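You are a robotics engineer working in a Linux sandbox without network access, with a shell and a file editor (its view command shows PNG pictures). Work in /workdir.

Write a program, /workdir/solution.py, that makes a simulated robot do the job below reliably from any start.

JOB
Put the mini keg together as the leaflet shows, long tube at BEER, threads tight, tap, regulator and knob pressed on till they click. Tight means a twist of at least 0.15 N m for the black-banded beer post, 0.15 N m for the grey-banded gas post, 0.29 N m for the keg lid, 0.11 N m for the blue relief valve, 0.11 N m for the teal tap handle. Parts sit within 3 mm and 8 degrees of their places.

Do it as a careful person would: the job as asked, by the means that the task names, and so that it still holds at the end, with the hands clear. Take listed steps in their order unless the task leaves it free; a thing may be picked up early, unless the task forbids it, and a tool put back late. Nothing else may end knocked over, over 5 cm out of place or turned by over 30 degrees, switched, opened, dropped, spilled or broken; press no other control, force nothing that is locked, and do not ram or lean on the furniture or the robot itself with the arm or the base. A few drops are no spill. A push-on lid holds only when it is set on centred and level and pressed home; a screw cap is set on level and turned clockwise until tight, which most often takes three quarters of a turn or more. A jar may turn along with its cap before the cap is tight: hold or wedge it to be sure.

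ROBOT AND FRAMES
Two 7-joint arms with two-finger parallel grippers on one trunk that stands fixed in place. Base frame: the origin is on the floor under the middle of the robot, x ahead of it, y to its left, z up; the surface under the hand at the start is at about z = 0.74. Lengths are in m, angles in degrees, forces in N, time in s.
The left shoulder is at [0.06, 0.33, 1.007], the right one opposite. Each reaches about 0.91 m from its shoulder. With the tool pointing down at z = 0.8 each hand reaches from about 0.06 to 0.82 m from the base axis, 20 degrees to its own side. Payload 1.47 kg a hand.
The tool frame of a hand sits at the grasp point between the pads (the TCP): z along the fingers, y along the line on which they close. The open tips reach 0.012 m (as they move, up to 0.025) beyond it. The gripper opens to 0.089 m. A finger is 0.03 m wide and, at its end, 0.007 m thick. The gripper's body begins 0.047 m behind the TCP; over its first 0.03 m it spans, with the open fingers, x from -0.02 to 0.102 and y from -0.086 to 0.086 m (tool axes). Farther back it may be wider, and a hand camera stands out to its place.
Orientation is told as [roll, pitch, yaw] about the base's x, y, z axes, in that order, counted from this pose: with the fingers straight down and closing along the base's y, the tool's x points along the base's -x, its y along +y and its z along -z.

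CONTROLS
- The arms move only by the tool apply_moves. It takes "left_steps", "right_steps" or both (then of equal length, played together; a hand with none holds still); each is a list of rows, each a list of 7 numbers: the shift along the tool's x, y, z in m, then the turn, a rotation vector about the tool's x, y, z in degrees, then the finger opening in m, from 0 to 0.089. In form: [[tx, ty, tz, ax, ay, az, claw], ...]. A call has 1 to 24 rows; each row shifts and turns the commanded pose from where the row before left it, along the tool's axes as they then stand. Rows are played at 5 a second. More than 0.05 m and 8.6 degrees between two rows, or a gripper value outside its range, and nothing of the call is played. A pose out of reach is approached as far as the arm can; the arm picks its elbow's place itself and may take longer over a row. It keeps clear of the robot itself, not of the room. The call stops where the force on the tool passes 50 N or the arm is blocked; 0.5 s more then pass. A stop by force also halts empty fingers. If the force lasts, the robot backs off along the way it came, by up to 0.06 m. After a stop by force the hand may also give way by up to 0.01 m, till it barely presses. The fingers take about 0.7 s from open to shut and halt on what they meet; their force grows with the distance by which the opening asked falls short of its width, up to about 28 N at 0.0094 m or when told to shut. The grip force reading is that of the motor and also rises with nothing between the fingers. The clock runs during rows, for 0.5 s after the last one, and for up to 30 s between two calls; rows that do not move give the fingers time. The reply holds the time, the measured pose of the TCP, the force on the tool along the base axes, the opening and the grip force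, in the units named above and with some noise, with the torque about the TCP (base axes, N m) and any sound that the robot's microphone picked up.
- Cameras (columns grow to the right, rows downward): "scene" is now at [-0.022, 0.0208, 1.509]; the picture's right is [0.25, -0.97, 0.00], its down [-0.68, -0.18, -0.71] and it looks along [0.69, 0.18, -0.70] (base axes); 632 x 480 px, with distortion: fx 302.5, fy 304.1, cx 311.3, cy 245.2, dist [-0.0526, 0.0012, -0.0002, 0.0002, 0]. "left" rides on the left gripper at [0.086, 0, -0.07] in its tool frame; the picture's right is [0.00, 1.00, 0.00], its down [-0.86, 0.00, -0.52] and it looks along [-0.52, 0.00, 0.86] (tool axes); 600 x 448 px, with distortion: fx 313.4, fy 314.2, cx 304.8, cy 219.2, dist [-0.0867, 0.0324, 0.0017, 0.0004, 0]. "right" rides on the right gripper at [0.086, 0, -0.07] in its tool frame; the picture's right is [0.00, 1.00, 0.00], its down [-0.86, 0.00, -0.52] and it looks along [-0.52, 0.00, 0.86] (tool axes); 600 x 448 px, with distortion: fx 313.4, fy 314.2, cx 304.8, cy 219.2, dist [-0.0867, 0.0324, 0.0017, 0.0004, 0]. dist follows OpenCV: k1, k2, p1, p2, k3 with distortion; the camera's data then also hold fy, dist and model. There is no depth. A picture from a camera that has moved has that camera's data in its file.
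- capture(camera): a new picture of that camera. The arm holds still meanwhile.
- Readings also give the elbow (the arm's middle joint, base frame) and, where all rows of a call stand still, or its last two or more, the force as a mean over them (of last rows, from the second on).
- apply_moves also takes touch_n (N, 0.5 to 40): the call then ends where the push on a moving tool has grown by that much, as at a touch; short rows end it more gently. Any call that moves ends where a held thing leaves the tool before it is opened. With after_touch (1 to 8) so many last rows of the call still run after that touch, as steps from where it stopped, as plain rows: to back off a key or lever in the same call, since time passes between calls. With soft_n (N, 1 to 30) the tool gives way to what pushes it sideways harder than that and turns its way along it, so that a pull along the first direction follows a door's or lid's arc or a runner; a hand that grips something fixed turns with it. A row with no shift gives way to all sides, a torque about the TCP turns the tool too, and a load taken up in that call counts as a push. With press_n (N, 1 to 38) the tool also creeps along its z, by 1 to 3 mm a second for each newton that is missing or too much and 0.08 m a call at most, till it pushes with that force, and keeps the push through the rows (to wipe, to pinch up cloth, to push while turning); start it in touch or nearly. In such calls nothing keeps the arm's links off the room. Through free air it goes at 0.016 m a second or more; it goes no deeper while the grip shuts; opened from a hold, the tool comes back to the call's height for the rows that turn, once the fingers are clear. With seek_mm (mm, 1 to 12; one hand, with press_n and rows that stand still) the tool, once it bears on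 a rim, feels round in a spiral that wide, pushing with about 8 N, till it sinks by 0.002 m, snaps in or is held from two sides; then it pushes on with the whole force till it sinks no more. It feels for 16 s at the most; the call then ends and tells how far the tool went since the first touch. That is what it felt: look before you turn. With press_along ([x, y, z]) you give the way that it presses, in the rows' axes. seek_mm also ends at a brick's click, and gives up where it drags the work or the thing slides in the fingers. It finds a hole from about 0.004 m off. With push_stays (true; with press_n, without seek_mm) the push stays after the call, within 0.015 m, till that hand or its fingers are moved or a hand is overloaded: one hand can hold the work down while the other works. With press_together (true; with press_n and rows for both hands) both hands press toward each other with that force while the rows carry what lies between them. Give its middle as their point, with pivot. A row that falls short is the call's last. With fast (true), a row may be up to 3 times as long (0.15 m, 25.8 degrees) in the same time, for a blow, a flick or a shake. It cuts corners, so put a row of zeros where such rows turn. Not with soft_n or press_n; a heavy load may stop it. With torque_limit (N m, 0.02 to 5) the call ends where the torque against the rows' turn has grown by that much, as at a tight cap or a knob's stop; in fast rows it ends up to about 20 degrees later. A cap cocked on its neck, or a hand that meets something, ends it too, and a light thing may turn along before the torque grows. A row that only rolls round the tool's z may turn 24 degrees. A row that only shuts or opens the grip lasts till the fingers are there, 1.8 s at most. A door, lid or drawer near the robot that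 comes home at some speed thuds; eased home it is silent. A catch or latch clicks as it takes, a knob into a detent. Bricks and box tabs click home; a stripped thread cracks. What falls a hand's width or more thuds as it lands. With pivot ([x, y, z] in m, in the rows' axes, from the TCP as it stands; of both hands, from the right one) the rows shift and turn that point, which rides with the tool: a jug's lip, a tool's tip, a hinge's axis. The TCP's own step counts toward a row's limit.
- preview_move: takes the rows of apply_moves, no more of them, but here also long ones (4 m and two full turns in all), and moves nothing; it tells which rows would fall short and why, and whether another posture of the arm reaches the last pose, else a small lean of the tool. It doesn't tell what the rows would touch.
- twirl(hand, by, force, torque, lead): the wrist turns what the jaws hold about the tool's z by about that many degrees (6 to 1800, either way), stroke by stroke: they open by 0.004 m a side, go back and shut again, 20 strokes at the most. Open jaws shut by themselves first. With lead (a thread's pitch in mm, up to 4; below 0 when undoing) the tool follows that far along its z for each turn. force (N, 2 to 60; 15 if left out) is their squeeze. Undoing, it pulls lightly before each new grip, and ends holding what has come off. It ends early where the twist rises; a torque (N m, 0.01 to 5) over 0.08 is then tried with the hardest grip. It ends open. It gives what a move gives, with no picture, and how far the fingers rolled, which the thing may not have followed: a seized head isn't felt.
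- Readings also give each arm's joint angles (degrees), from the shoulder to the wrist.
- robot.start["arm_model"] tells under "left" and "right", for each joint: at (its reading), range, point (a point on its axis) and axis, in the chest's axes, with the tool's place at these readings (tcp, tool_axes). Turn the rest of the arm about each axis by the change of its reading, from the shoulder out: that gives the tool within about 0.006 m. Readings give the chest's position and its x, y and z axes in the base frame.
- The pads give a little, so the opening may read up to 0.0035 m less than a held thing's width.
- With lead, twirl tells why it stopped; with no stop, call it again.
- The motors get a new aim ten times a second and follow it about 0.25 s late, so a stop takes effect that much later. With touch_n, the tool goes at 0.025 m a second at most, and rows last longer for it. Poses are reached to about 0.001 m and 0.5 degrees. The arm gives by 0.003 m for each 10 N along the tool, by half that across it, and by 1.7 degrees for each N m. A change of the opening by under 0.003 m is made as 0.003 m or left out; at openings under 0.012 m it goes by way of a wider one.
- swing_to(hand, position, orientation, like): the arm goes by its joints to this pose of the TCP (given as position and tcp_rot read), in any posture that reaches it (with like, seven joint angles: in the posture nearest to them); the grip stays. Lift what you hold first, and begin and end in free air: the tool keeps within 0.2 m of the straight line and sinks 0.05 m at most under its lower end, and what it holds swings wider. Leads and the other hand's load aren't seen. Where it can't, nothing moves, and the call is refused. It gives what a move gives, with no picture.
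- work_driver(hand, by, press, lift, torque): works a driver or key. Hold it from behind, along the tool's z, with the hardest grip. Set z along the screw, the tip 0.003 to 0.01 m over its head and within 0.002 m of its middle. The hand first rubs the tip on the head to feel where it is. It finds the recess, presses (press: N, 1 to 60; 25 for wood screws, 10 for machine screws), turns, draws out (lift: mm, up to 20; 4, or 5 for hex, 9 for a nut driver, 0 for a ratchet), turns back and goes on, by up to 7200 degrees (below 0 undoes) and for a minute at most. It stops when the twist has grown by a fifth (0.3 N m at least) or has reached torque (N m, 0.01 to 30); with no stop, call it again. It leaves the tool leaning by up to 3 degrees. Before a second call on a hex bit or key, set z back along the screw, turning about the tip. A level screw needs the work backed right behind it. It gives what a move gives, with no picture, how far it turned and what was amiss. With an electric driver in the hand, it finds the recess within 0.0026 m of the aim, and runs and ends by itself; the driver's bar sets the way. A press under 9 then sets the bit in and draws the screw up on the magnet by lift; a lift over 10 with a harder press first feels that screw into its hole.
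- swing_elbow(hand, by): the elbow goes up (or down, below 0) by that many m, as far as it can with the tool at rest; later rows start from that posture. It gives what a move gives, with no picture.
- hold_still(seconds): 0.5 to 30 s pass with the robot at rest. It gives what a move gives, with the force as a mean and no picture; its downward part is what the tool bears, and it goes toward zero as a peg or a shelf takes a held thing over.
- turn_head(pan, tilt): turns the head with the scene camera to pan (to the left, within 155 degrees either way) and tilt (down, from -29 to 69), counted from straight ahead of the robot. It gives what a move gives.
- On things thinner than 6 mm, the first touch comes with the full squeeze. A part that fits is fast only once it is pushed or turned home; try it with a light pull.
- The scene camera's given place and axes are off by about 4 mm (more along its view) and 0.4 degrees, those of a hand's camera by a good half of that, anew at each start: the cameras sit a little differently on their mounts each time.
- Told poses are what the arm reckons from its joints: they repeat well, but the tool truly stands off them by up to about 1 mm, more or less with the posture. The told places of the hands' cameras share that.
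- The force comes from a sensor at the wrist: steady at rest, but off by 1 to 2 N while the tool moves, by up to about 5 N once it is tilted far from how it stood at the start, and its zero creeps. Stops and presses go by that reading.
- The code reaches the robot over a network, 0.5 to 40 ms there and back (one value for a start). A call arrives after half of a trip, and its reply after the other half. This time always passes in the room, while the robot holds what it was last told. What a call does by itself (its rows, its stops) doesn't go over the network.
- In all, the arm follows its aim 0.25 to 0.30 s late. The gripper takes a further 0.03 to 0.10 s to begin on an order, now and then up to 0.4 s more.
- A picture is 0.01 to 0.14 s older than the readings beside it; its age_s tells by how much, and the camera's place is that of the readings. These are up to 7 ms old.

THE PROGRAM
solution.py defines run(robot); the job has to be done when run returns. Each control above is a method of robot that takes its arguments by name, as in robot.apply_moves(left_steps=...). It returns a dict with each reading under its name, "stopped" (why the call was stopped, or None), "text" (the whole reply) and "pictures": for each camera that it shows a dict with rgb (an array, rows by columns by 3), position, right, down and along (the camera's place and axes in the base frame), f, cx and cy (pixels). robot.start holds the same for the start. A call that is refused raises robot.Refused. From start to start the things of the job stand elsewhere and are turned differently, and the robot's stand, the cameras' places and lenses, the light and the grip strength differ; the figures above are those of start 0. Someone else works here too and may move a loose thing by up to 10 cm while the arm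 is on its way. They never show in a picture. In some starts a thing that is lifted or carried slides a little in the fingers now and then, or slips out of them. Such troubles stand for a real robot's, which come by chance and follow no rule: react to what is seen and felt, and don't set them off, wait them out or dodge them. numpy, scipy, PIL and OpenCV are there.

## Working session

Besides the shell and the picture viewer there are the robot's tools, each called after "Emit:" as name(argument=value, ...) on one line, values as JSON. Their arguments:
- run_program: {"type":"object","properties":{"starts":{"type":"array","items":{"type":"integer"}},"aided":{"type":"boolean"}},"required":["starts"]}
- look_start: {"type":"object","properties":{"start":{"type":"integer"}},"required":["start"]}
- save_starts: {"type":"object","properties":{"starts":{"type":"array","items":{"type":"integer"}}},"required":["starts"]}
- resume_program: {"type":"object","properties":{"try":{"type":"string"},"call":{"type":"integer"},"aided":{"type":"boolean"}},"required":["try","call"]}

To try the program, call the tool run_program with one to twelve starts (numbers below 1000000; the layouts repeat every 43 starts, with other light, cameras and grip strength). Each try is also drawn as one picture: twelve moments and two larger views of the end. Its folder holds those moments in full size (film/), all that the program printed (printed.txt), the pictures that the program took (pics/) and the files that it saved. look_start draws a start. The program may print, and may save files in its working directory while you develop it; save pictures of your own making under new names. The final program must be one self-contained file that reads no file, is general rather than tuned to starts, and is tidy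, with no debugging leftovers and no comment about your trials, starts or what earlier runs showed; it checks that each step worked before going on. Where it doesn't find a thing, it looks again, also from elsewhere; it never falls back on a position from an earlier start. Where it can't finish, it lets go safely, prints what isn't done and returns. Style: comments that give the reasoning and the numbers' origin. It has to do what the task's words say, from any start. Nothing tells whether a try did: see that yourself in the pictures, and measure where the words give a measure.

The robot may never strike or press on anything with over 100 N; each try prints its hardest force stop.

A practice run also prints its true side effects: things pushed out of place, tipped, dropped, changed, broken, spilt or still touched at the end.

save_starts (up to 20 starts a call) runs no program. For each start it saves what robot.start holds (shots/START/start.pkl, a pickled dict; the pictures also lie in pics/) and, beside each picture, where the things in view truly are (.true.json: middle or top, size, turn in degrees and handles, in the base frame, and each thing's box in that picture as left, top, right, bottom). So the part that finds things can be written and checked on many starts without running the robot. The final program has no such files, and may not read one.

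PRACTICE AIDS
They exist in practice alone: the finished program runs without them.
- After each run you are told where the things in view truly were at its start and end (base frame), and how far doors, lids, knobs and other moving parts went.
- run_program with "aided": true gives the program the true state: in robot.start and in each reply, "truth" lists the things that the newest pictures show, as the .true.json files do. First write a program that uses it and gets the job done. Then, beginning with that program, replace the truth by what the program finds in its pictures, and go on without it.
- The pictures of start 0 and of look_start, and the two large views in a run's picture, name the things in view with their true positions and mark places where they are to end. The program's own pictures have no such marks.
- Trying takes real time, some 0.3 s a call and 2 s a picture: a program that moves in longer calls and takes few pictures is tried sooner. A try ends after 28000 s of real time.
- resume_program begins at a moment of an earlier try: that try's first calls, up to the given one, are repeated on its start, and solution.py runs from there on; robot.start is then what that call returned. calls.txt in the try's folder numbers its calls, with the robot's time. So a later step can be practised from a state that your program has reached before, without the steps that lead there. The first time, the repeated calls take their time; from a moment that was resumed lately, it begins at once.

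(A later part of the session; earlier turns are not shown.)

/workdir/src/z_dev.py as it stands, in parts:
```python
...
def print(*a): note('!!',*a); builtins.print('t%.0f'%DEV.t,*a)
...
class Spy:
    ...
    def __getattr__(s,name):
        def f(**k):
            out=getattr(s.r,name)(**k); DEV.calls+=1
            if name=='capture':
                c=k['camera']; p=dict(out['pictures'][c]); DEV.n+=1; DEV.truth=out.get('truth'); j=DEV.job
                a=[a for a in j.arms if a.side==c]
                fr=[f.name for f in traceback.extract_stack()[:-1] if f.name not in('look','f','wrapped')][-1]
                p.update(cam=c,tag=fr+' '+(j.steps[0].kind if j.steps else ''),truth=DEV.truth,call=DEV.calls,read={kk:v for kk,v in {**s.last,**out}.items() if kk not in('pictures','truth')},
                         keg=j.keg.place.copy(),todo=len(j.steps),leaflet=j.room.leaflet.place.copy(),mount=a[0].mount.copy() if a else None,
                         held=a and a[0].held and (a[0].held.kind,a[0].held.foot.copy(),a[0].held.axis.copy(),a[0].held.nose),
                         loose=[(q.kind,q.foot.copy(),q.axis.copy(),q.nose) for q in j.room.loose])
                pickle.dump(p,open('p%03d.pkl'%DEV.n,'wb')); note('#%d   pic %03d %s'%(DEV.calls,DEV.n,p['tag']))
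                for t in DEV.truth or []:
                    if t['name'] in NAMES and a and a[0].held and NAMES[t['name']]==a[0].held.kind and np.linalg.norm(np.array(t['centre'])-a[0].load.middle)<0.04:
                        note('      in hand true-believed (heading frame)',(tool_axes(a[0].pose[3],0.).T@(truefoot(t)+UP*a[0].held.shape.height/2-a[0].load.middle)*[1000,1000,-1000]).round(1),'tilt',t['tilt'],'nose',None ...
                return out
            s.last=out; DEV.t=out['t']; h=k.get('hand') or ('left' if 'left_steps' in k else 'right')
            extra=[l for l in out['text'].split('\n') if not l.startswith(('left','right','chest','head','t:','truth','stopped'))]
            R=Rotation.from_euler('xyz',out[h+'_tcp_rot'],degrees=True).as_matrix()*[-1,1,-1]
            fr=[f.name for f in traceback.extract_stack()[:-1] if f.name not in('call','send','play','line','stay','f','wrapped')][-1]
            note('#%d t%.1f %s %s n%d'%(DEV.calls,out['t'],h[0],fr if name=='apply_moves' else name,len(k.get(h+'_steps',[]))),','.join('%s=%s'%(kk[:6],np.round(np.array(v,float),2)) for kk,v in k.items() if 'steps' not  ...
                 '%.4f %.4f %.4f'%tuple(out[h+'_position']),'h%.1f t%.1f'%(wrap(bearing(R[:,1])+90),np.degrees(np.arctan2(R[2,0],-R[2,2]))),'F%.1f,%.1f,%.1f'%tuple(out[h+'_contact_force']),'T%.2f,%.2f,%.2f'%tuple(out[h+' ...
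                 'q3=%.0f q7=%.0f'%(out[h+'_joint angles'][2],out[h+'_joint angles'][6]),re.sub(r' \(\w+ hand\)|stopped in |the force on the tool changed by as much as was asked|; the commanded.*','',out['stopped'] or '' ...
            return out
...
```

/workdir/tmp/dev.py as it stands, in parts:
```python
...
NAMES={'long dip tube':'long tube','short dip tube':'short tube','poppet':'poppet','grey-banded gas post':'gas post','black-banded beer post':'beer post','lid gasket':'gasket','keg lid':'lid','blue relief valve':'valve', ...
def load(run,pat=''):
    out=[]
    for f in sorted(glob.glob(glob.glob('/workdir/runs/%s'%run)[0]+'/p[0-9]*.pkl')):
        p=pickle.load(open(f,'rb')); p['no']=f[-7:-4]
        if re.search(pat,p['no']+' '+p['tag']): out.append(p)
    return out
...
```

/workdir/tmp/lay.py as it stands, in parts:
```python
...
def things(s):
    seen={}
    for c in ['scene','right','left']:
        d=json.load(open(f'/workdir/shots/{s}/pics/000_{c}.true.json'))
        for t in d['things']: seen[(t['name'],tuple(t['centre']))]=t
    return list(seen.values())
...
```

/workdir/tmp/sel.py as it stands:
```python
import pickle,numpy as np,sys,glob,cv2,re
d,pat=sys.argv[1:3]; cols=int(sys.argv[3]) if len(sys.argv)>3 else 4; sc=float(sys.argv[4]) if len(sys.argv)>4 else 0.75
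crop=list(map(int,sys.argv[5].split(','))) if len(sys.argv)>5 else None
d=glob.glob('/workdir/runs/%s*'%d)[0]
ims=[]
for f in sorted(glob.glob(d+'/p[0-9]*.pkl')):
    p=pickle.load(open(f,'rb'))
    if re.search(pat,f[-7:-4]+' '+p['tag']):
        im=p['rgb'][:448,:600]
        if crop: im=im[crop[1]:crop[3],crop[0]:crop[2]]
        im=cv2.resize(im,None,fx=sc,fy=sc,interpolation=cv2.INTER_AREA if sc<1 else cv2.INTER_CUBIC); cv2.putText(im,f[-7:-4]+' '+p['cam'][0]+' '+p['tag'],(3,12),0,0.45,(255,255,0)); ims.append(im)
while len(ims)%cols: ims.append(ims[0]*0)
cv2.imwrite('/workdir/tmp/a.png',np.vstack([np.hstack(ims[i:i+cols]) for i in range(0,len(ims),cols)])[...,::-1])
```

```bash
cd /workdir; cat > tmp/t35.py <<'E'
exec(open('/workdir/tmp/dev.py').read())
for run in sys.argv[1:]:
    ps=load(run); st=int(run.split('start')[1]); first={}; out=[]
    import os
    if os.path.exists('shots/%d'%st):
        sys.path.insert(0,'tmp'); from lay import things
        for t in things(st): first.setdefault(t['name'],[]).append((np.array(t['centre']),'start'))
    for p in ps:
        for t in p['truth'] or []:
            c=np.array(t['centre']); n=t['name']
            if c[2]>0.83 and n in NAMES or n=='mini keg': continue
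            L=first.setdefault(n,[])
            if not any(np.linalg.norm(c-q)<0.004 for q,_ in L):
                if L and (n in NAMES or n in('tube stand','valve rest')) and not(n=='poppet' and len(L)<2): out.append('%s %s->%s tilt %s at %s %s'%(NAMES.get(n,n),L[-1][0],c,t['tilt'],p['no'],p['tag']))
                L.append((c,p['no']))
    print(run,'; '.join(out))
E
python3 tmp/t35.py 024_start{2,5,6,9,11,21,26,27} 023_start{0,14} | tr -s ' '; for s in 2 5 6 9 11 21 26 27; do echo -n "$s: "; grep -A1 'pic.*sight' runs/024_start$s/log.txt | grep -v '^--' | paste - - | sed -e 's/.*sight //' -e 's/in hand true-believed (heading frame)//' -e 's/nose None//' | tr -s ' \t' | awk -F'[][]' '{split($2,a," "); if (a[3]<-1.4 || a[3]>1.4 || $3 ~ /tilt ([3-9]|[1-9][0-9])/) printf "%s; ", $0}'; echo; done
```

```text
024_start2 
024_start5 tap [ 0.573 -0.216 0.772]->[ 0.439 -0.062 0.75 ] tilt 99 at 057 sweep tap
024_start6 tap [ 0.465 -0.156 0.772]->[ 0.622 -0.157 0.75 ] tilt 99 at 052 sweep tap; regulator [ 0.575 -0.29 0.772]->[ 0.642 -0.349 0.754] tilt 93 at 061 sweep regulator
024_start9 regulator [ 0.772 -0.374 0.772]->[0.609 0.017 0.754] tilt 93 at 081 sweep regulator
024_start11 tube stand [0.731 0.354 0.754]->[0.734 0.361 0.754] tilt 0 at 076 sweep gas post
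024_start21 
024_start26 lid [ 0.791 -0.363 0.749]->[ 0.744 -0.263 0.749] tilt 0 at 039 sweep lid; tap [ 0.773 -0.154 0.772]->[0.467 0.111 0.772] tilt 0 at 055 approach tap
024_start27 tap [ 0.711 -0.184 0.772]->[ 0.71 -0.058 0.75 ] tilt 99 at 054 sweep tap
023_start0 
023_start14 
2: 
5: lid	 [ 1.4 -0.4 -4.1] tilt 7 ; lid	 [ 1.7 -0.2 -12.4] tilt 21 ; lid	 [ 1.3 -0.2 -12.9] tilt 22 ; lid	 [ 1.5 -0.1 -2.2] tilt 7 ; tap	 [-1.4 -1.2 -3.5] tilt 3 nose 4.0; regulator	 [-0.2 -0.8 -1.5] tilt 3 nose 9.0; 
6: gas post	 [ 0.8 0.3 -3.4] tilt 2 ; gas post	 [-2.9 0.2 -3. ] tilt 6 ; 
9: lid	 [ 1.8 -0.3 2.4] tilt 1 ; lid	 [1.7 0.2 3.4] tilt 1 ; lid	 [ 0.8 -0.2 3.9] tilt 1 ; lid	 [1.5 0.5 8. ] tilt 1 ; 
11: 
21: 
26: 
27: gas post	 [ 0. -0.2 -3.5] tilt 1 ; lid	 [ 0.5 0. -2. ] tilt 0 ; 
```

```bash
cd /workdir; grep -B5 'regulator slipped' runs/024_start6/log.txt | cut -c1-200; grep -B5 'lid slipped' runs/024_start26/log.txt runs/024_start9/log.txt -h | cut -c1-200; python3 tmp/sel.py 024_start6 '052|061|062' 3 1; cp tmp/a.png tmp/b.png; python3 tmp/sel.py 024_start9 '017|018|050|059|060' 3 1; python3 -c "
import cv2,numpy as np
cv2.imwrite('tmp/a.png',np.vstack([cv2.imread('tmp/b.png'),cv2.imread('tmp/a.png')]))"
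```

```text
#422   pic 060 approach regulator
      confirm err [-2.1 -0.7  0. ] nose -3.0 moved 0.0
#423 t676.6 r approach n15 touch_=5.0 0.5739 -0.2861 0.7837 h88.2 t-0.0 F-0.3,-0.4,0.4  g42.1/0 q3=-2 q7=-84 
#424 t677.8 r take n1  0.5740 -0.2861 0.7840 h88.2 t-0.0 F-0.2,-0.2,0.6  g27.7/27 q3=-2 q7=-84 
#425 t679.0 r rise n2  0.5741 -0.2858 0.8190 h88.2 t0.0 F-0.2,-0.2,0.5  g0.0/18 q3=-1 q7=-84 row 2: the held thing left the tool
!! regulator: the regulator slipped out
      confirm err [-0.7  2.1  0. ] nose None moved 0.0
#313 t429.8 r approach n10 touch_=5.0 0.7912 -0.3605 0.7689 h15.2 t10.1 F-0.5,0.0,0.1  g72.4/0 q3=4 q7=-19 
#314 t431.5 r take n1  0.7914 -0.3607 0.7693 h15.2 t10.1 F-0.9,0.4,2.5  g56.8/22 q3=4 q7=-19 
#315 t432.5 r rise n2  0.7908 -0.3602 0.8043 h15.1 t10.1 F-0.6,0.3,-0.7  g56.8/23 q3=4 q7=-19 
#316 t435.2 r fly n19  0.7181 -0.2065 0.9962 h43.8 t9.9 F-0.5,0.0,0.1  g0.0/19 q3=12 q7=-33 row 11: the held thing left the tool heard: thud
!! lid: the lid slipped out
--
      confirm err [-1.4 -2.1  0. ] nose None moved 0.0
#382 t495.2 r approach n10 touch_=5.0 0.5705 -0.2876 0.7662 h22.5 t-0.2 F0.0,-0.2,-0.4  g72.0/0 q3=1 q7=-17 
#383 t497.3 r take n1  0.5704 -0.2872 0.7666 h22.5 t-0.2 F0.4,-0.3,-0.2  g58.0/25 q3=2 q7=-17 
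#384 t498.2 r rise n2  0.5702 -0.2871 0.8011 h22.5 t-0.3 F0.7,-0.6,-0.9  g55.3/2 q3=2 q7=-17 
#385 t498.7 r fly n15  0.5710 -0.2872 0.8110 h22.5 t-0.2 F0.1,-0.3,-0.2  g0.0/19 q3=2 q7=-17 row 1: the held thing left the tool
!! lid: the lid slipped out
```

View /workdir/tmp/a.png

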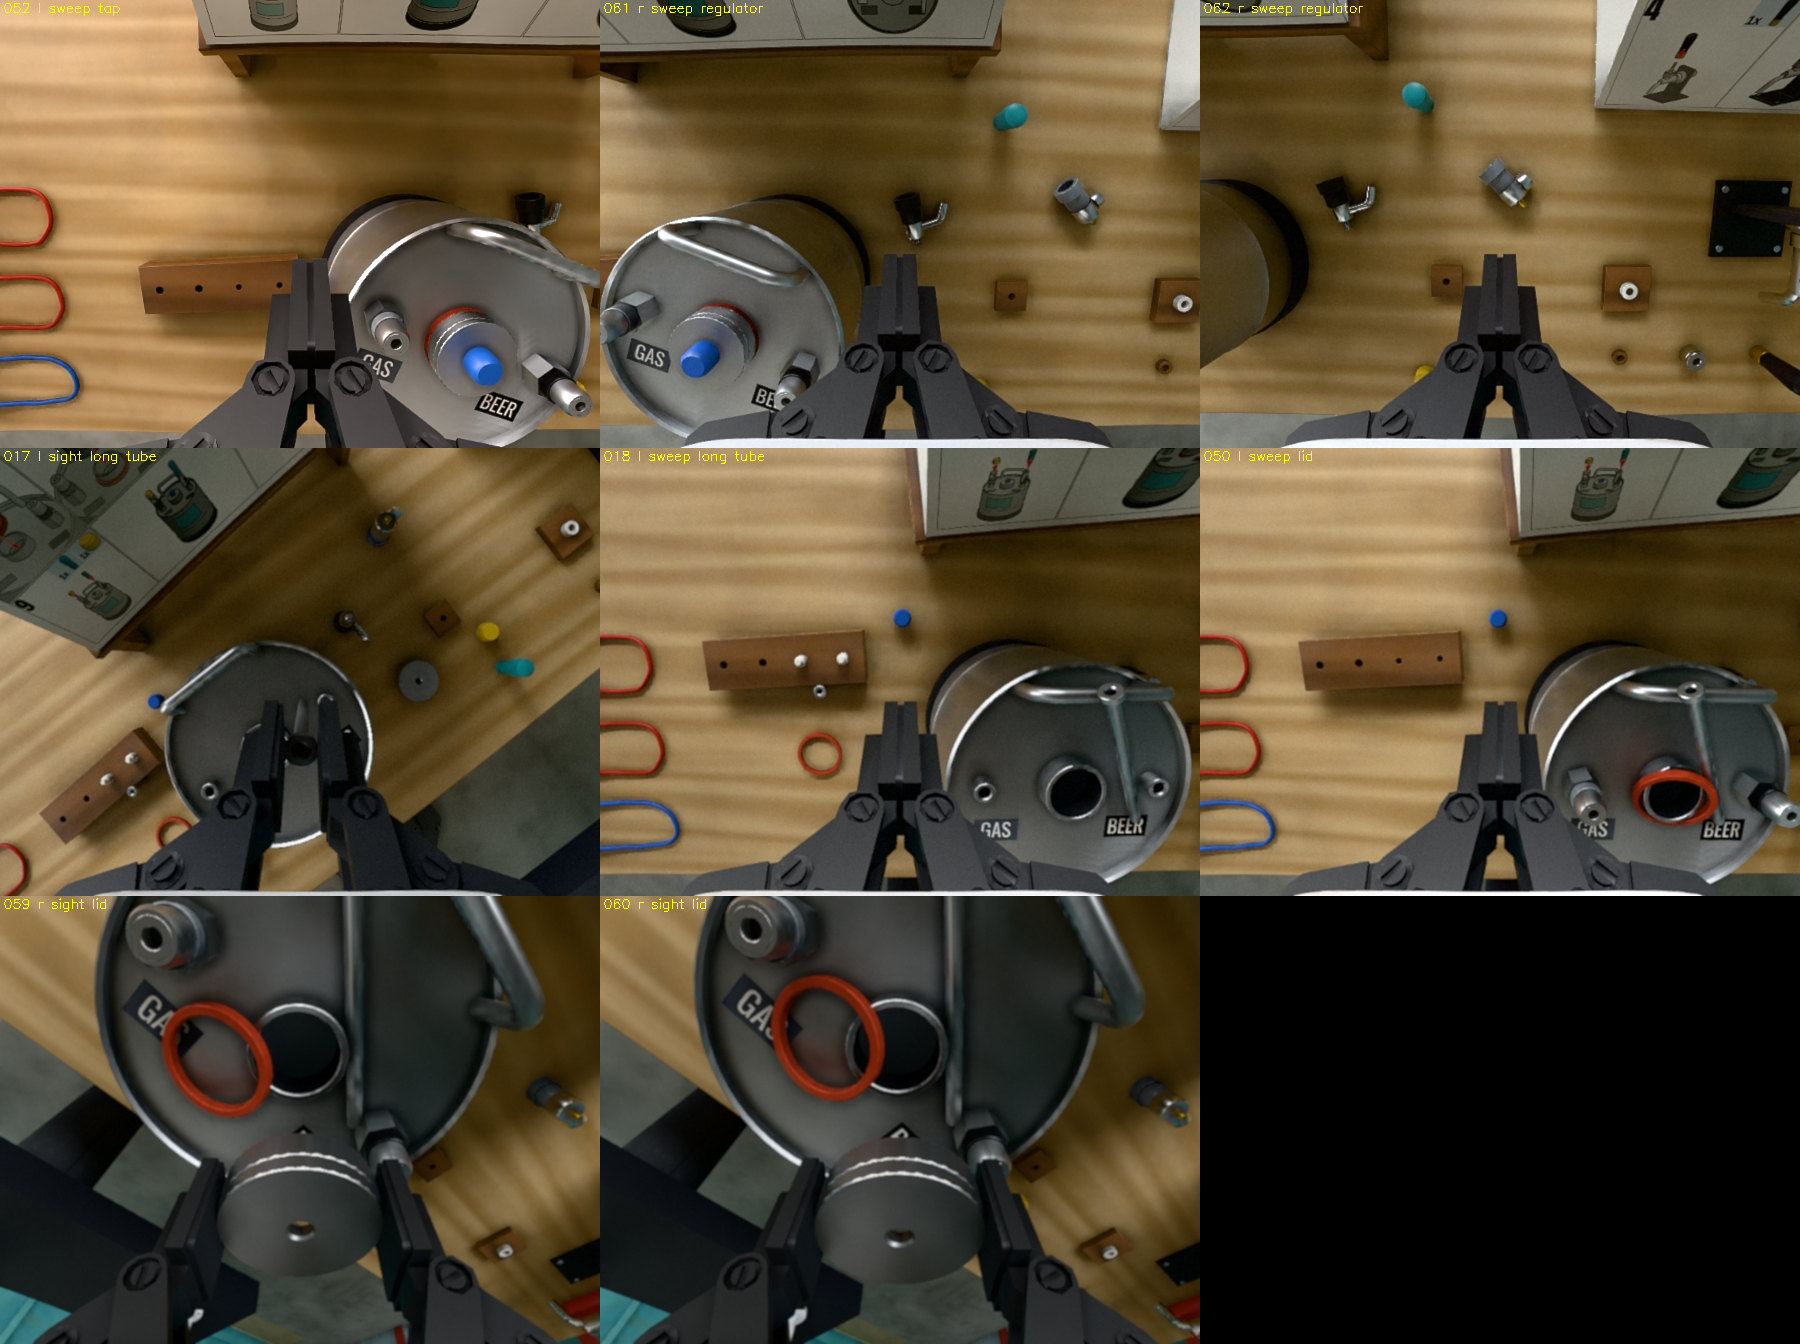

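```bash
cd /workdir; grep -m1 stock runs/024_start21/log.txt | cut -c1-900; cat tmp/lay.py; python3 tmp/t15.py 0 16 > tmp/o1 & python3 tmp/t15.py 16 32 > tmp/o2; wait; cat tmp/o1 tmp/o2 | tr -s ' '; python3 tmp/sel.py 024_start21 '005|012' 2 1.3
```

```text
stock [('long tube', [0.577, 0.458, 0.748]), ('poppet', [0.591, 0.363, 0.76]), ('short tube', [0.524, 0.248, 0.74]), ('poppet', [0.598, 0.315, 0.76]), ('gasket', [0.464, 0.35, 0.74]), ('beer post', [0.646, 0.235, 0.74]), ('tap', [0.599, -0.057, 0.74]), ('gas post', [0.704, 0.096, 0.74]), ('regulator', [0.615, -0.232, 0.74]), ('lid', [0.427, -0.078, 0.74]), ('valve', [0.507, -0.066, 0.74]), ('handle', [0.359, 0.079, 0.74]), ('knob', [0.427, -0.22, 0.74])] keg [0.5507 0.101  0.0055] leaflet [0.7642 0.11   0.5   ]
import json,numpy as np,cv2
def things(s):
    seen={}
    for c in ['scene','right','left']:
        d=json.load(open(f'/workdir/shots/{s}/pics/000_{c}.true.json'))
        for t in d['things']: seen[(t['name'],tuple(t['centre']))]=t
    return list(seen.values())
if __name__=='__main__':
    col={'long':(255,0,255),'poppet':(120,120,120),'short':(255,0,0),'lid g':(0,0,255),'black-':(0,0,0),'grey-':(150,150,150),'black b':(0,80,0),'grey g':(0,160,160),'keg lid':(90,90,90),'blue r':(255,100,0),'teal':(160,160,0),'yellow':(0,220,255),'mini':(50,50,50),'valve':(30,60,120)}
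    W=np.full((4*330,4*480,3),255,np.uint8)
    import sys
    off=int(sys.argv[1])
    for s in range(off,off+16):
        k=s-off
        im=W[(k//4)*330:(k//4+1)*330,(k%4)*480:(k%4+1)*480]
        P=lambda c:(int(240-c[1]*480),int(330-(c[0]-0.28)*480))
        cv2.rectangle(im,(0,0),(479,329),(0,0,0)); cv2.putText(im,str(s),(5,20),0,0.7,(0,0,0))
        for t in things(s):
            if t.get('tilt',0) not in (0,) and 'hose' not in t['name']: print(s,t)
            for n,c in col.items():
                if t['name'].startswith(n):
                    cv2.circle(im,P(t['centre']),int(t['size'][0]*240),c,2 if n in('mini','lid g') else -1)
                    if n in('black b','grey g'):
                        a=np.radians(t['yaw']); cv2.line(im,P(t['centre']),P(np.array(t['centre'][:2])+0.04*np.array([np.cos(a),np.sin(a)])),c)
                    cv2.putText(im,t['name'][:7],(P(t['centre'])[0]+8,P(t['centre'])[1]),0,0.3,(0,0,0))
    cv2.imwrite('/workdir/tmp/a.png',W)
0 L0.44[ 0.235 -0.029 1. ] [0.6 0.1] 2s 
1 L0.41[ 0.257 -0.004 -1.5 ] [0.6 0.05] 4s beer p:r55/6.6(320,320)[ 0.174 -0.031]
2 L0.35[ 0.203 0.041 -7. ] [ 0.65 -0.05] 3s 
3 L0.37[ 0.21 0.037 -7. ] [0.55 0.05] 30s !!no grip reaches the tap [ 0.1442 -0.068 ] nose -61.0
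4 L0.35[ 0.217 -0.068 3.5 ] [0.55 0. ] 4s tap:r30/5.1p[ 0.0259 -0.1473]
5 L0.50[ 0.215 -0.057 3. ] [ 0.55 -0.05] 4s 
6 L0.37[ 0.235 0.012 -1. ] [0.55 0. ] 3s 
7 L0.34[ 0.226 0.031 -4. ] [0.55 0. ] 4s 
8 L0.35[ 0.238 -0.013 -1.5 ] [0.6 0. ] 4s valve:l50/5.2(320,320)[-0.133 0.017]
10 L0.38[0.239 0.025 1. ] [0.55 0.05] 3s 
11 L0.34[0.207 0.008 9.5 ] [0.65 0.1 ] 7s tap:r0/0.8*[ 0.0569 -0.1748] regula:r50/7.2p[ 0.1409 -0.2655]
12 L0.45[0.227 0.008 0.5 ] [0.55 0. ] 4s 
13 L0.45[0.223 0.057 2. ] [0.6 0.05] 7s !!no grip reaches the lid [ 0.157 -0.041] nose False
14 L0.49[ 0.216 0.028 -1.5 ] [0.55 0. ] 4s 
15 L0.37[ 0.231 0.063 -2. ] [0.55 0.05] 4s 
16 L0.29[ 0.216 -0.068 1. ] [0.55 0.05] 5s 
17 L0.42[ 0.232 -0.003 0.5 ] [0.55 0.1 ] 4s 
18 L0.43[0.253 0.044 2.5 ] [ 0.55 -0.05] 3s tap:r30/6.1p[ 0.0353 -0.1419]
19 L0.39[ 0.225 -0.034 -1. ] [ 0.55 -0.1 ] 4s 
20 L0.28[ 0.196 -0.026 5.5 ] [0.55 0. ] 4s 
21 L0.41[ 0.207 -0.004 0. ] [0.55 0.1 ] 3s 
22 L0.18[ 0.163 0.065 12.5 ] [0.55 0.05] 4s 
23 L0.26[ 0.188 0.025 -3.5 ] [0.55 0. ] 4s 
24 L0.42[ 0.213 0.046 -8.5 ] [0.55 0. ] 5s 
25 L0.16[ 0.219 -0.061 3.5 ] [0.55 0. ] 25s !!no grip reaches the regulator [ 0.2115 -0.2225] nose 174.0
26 L0.33[ 0.201 -0.031 -4. ] [0.65 0. ] 8s tap:r-5/2.5*[ 0.1073 -0.1507] regula:r15/5.6[ 0.0382 -0.1765]
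27 L0.36[ 0.25 -0.015 -1.5 ] [0.55 0. ] 4s 
28 L0.31[ 0.203 -0.002 5.5 ] [ 0.55 -0.1 ] 4s lid:r35/5.3(320,320)[ 0.152 -0.107]
29 L0.49[0.237 0.007 3. ] [0.6 0.1] 3s 
30 L0.30[ 0.208 -0.068 -3.5 ] [0.55 0.1 ] 3s 
```

View /workdir/tmp/a.png

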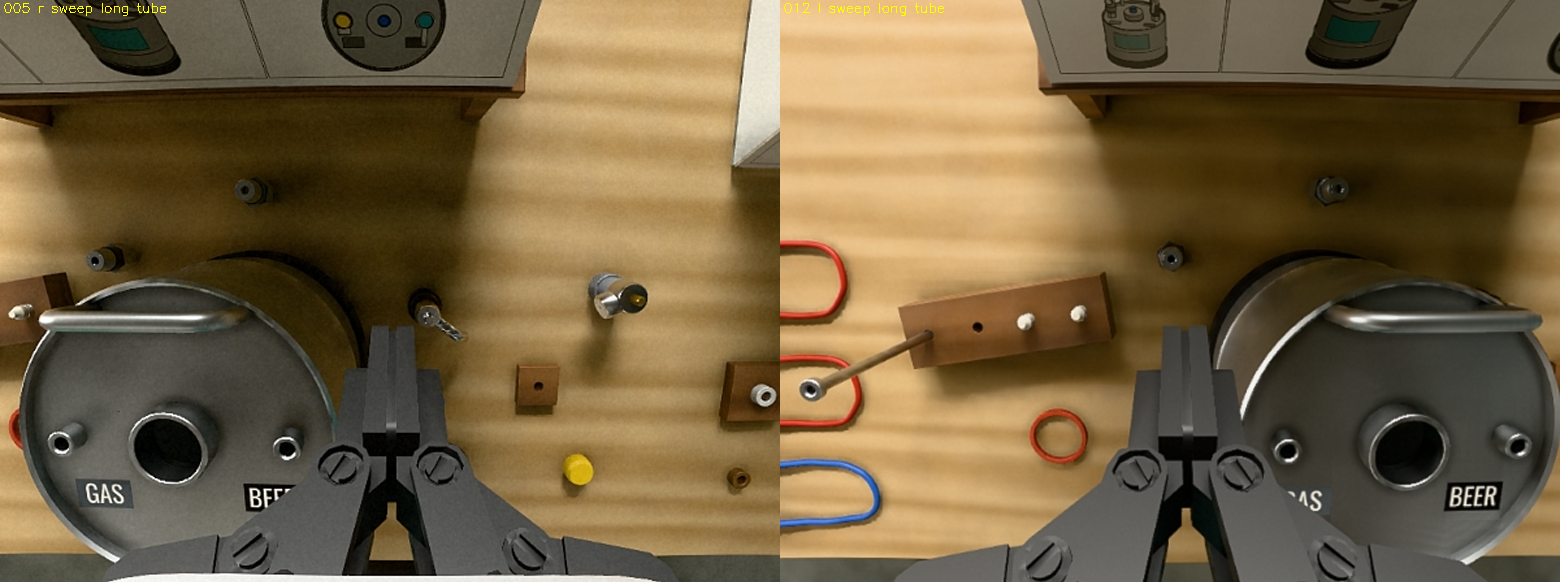

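```bash
cd /workdir; ls src tmp | head -100; wc -l src/*; cat tmp/build.sh
```

```text
src:
a_head.py
b1_shape.py
b2_steps.py
b3_hand.py
c_view.py
d_fit.py
e_arm.py
f_plan.py
g_job.py
z_dev.py

tmp:
a.png
b.png
base.py
build.sh
cal024_start11.png
cal024_start2.png
dev.py
ed.py
exp.py
kegline.py
lay.py
lg.sh
m.png
mont.py
mount_024_start11.pkl
mount_024_start2.pkl
mount_024_start21.pkl
mount_024_start26.pkl
mount_024_start27.pkl
mount_024_start5.pkl
mount_024_start6.pkl
mount_024_start9.pkl
mounts.pkl
o1
o2
run.py
run_hand.py
sel.py
stats.py
t1.py
t10.py
t11.py
t12.py
t13.py
t14.py
t15.py
t16.py
t17.py
t18.py
t19.py
t2.py
t20.py
t21.py
t22.py
t23.py
t24.py
t25.py
t26.py
t27.py
t28.py
t29.py
t3.py
t30.py
t31.py
t32.py
t33.py
t34.py
t35.py
t4.py
t5.py
t6.py
t7.py
t8.py
t9.py
x1.py
   62 src/a_head.py
  140 src/b1_shape.py
   68 src/b2_steps.py
  106 src/b3_hand.py
  122 src/c_view.py
  218 src/d_fit.py
  162 src/e_arm.py
  146 src/f_plan.py
  372 src/g_job.py
  133 src/z_dev.py
 1529 total
#!/bin/sh
# usage: build.sh final | dev [True|False]
cd /workdir
if [ "$1" = final ]; then cat src/[a-y]*.py > solution.py; else (cat src/[a-z]*.py; echo "CHEAT=${2:-False}"; [ -n "$3" ] && cat $3) > solution.py; fi
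python3 -c "import ast;ast.parse(open('solution.py').read())" && wc -l solution.py
```

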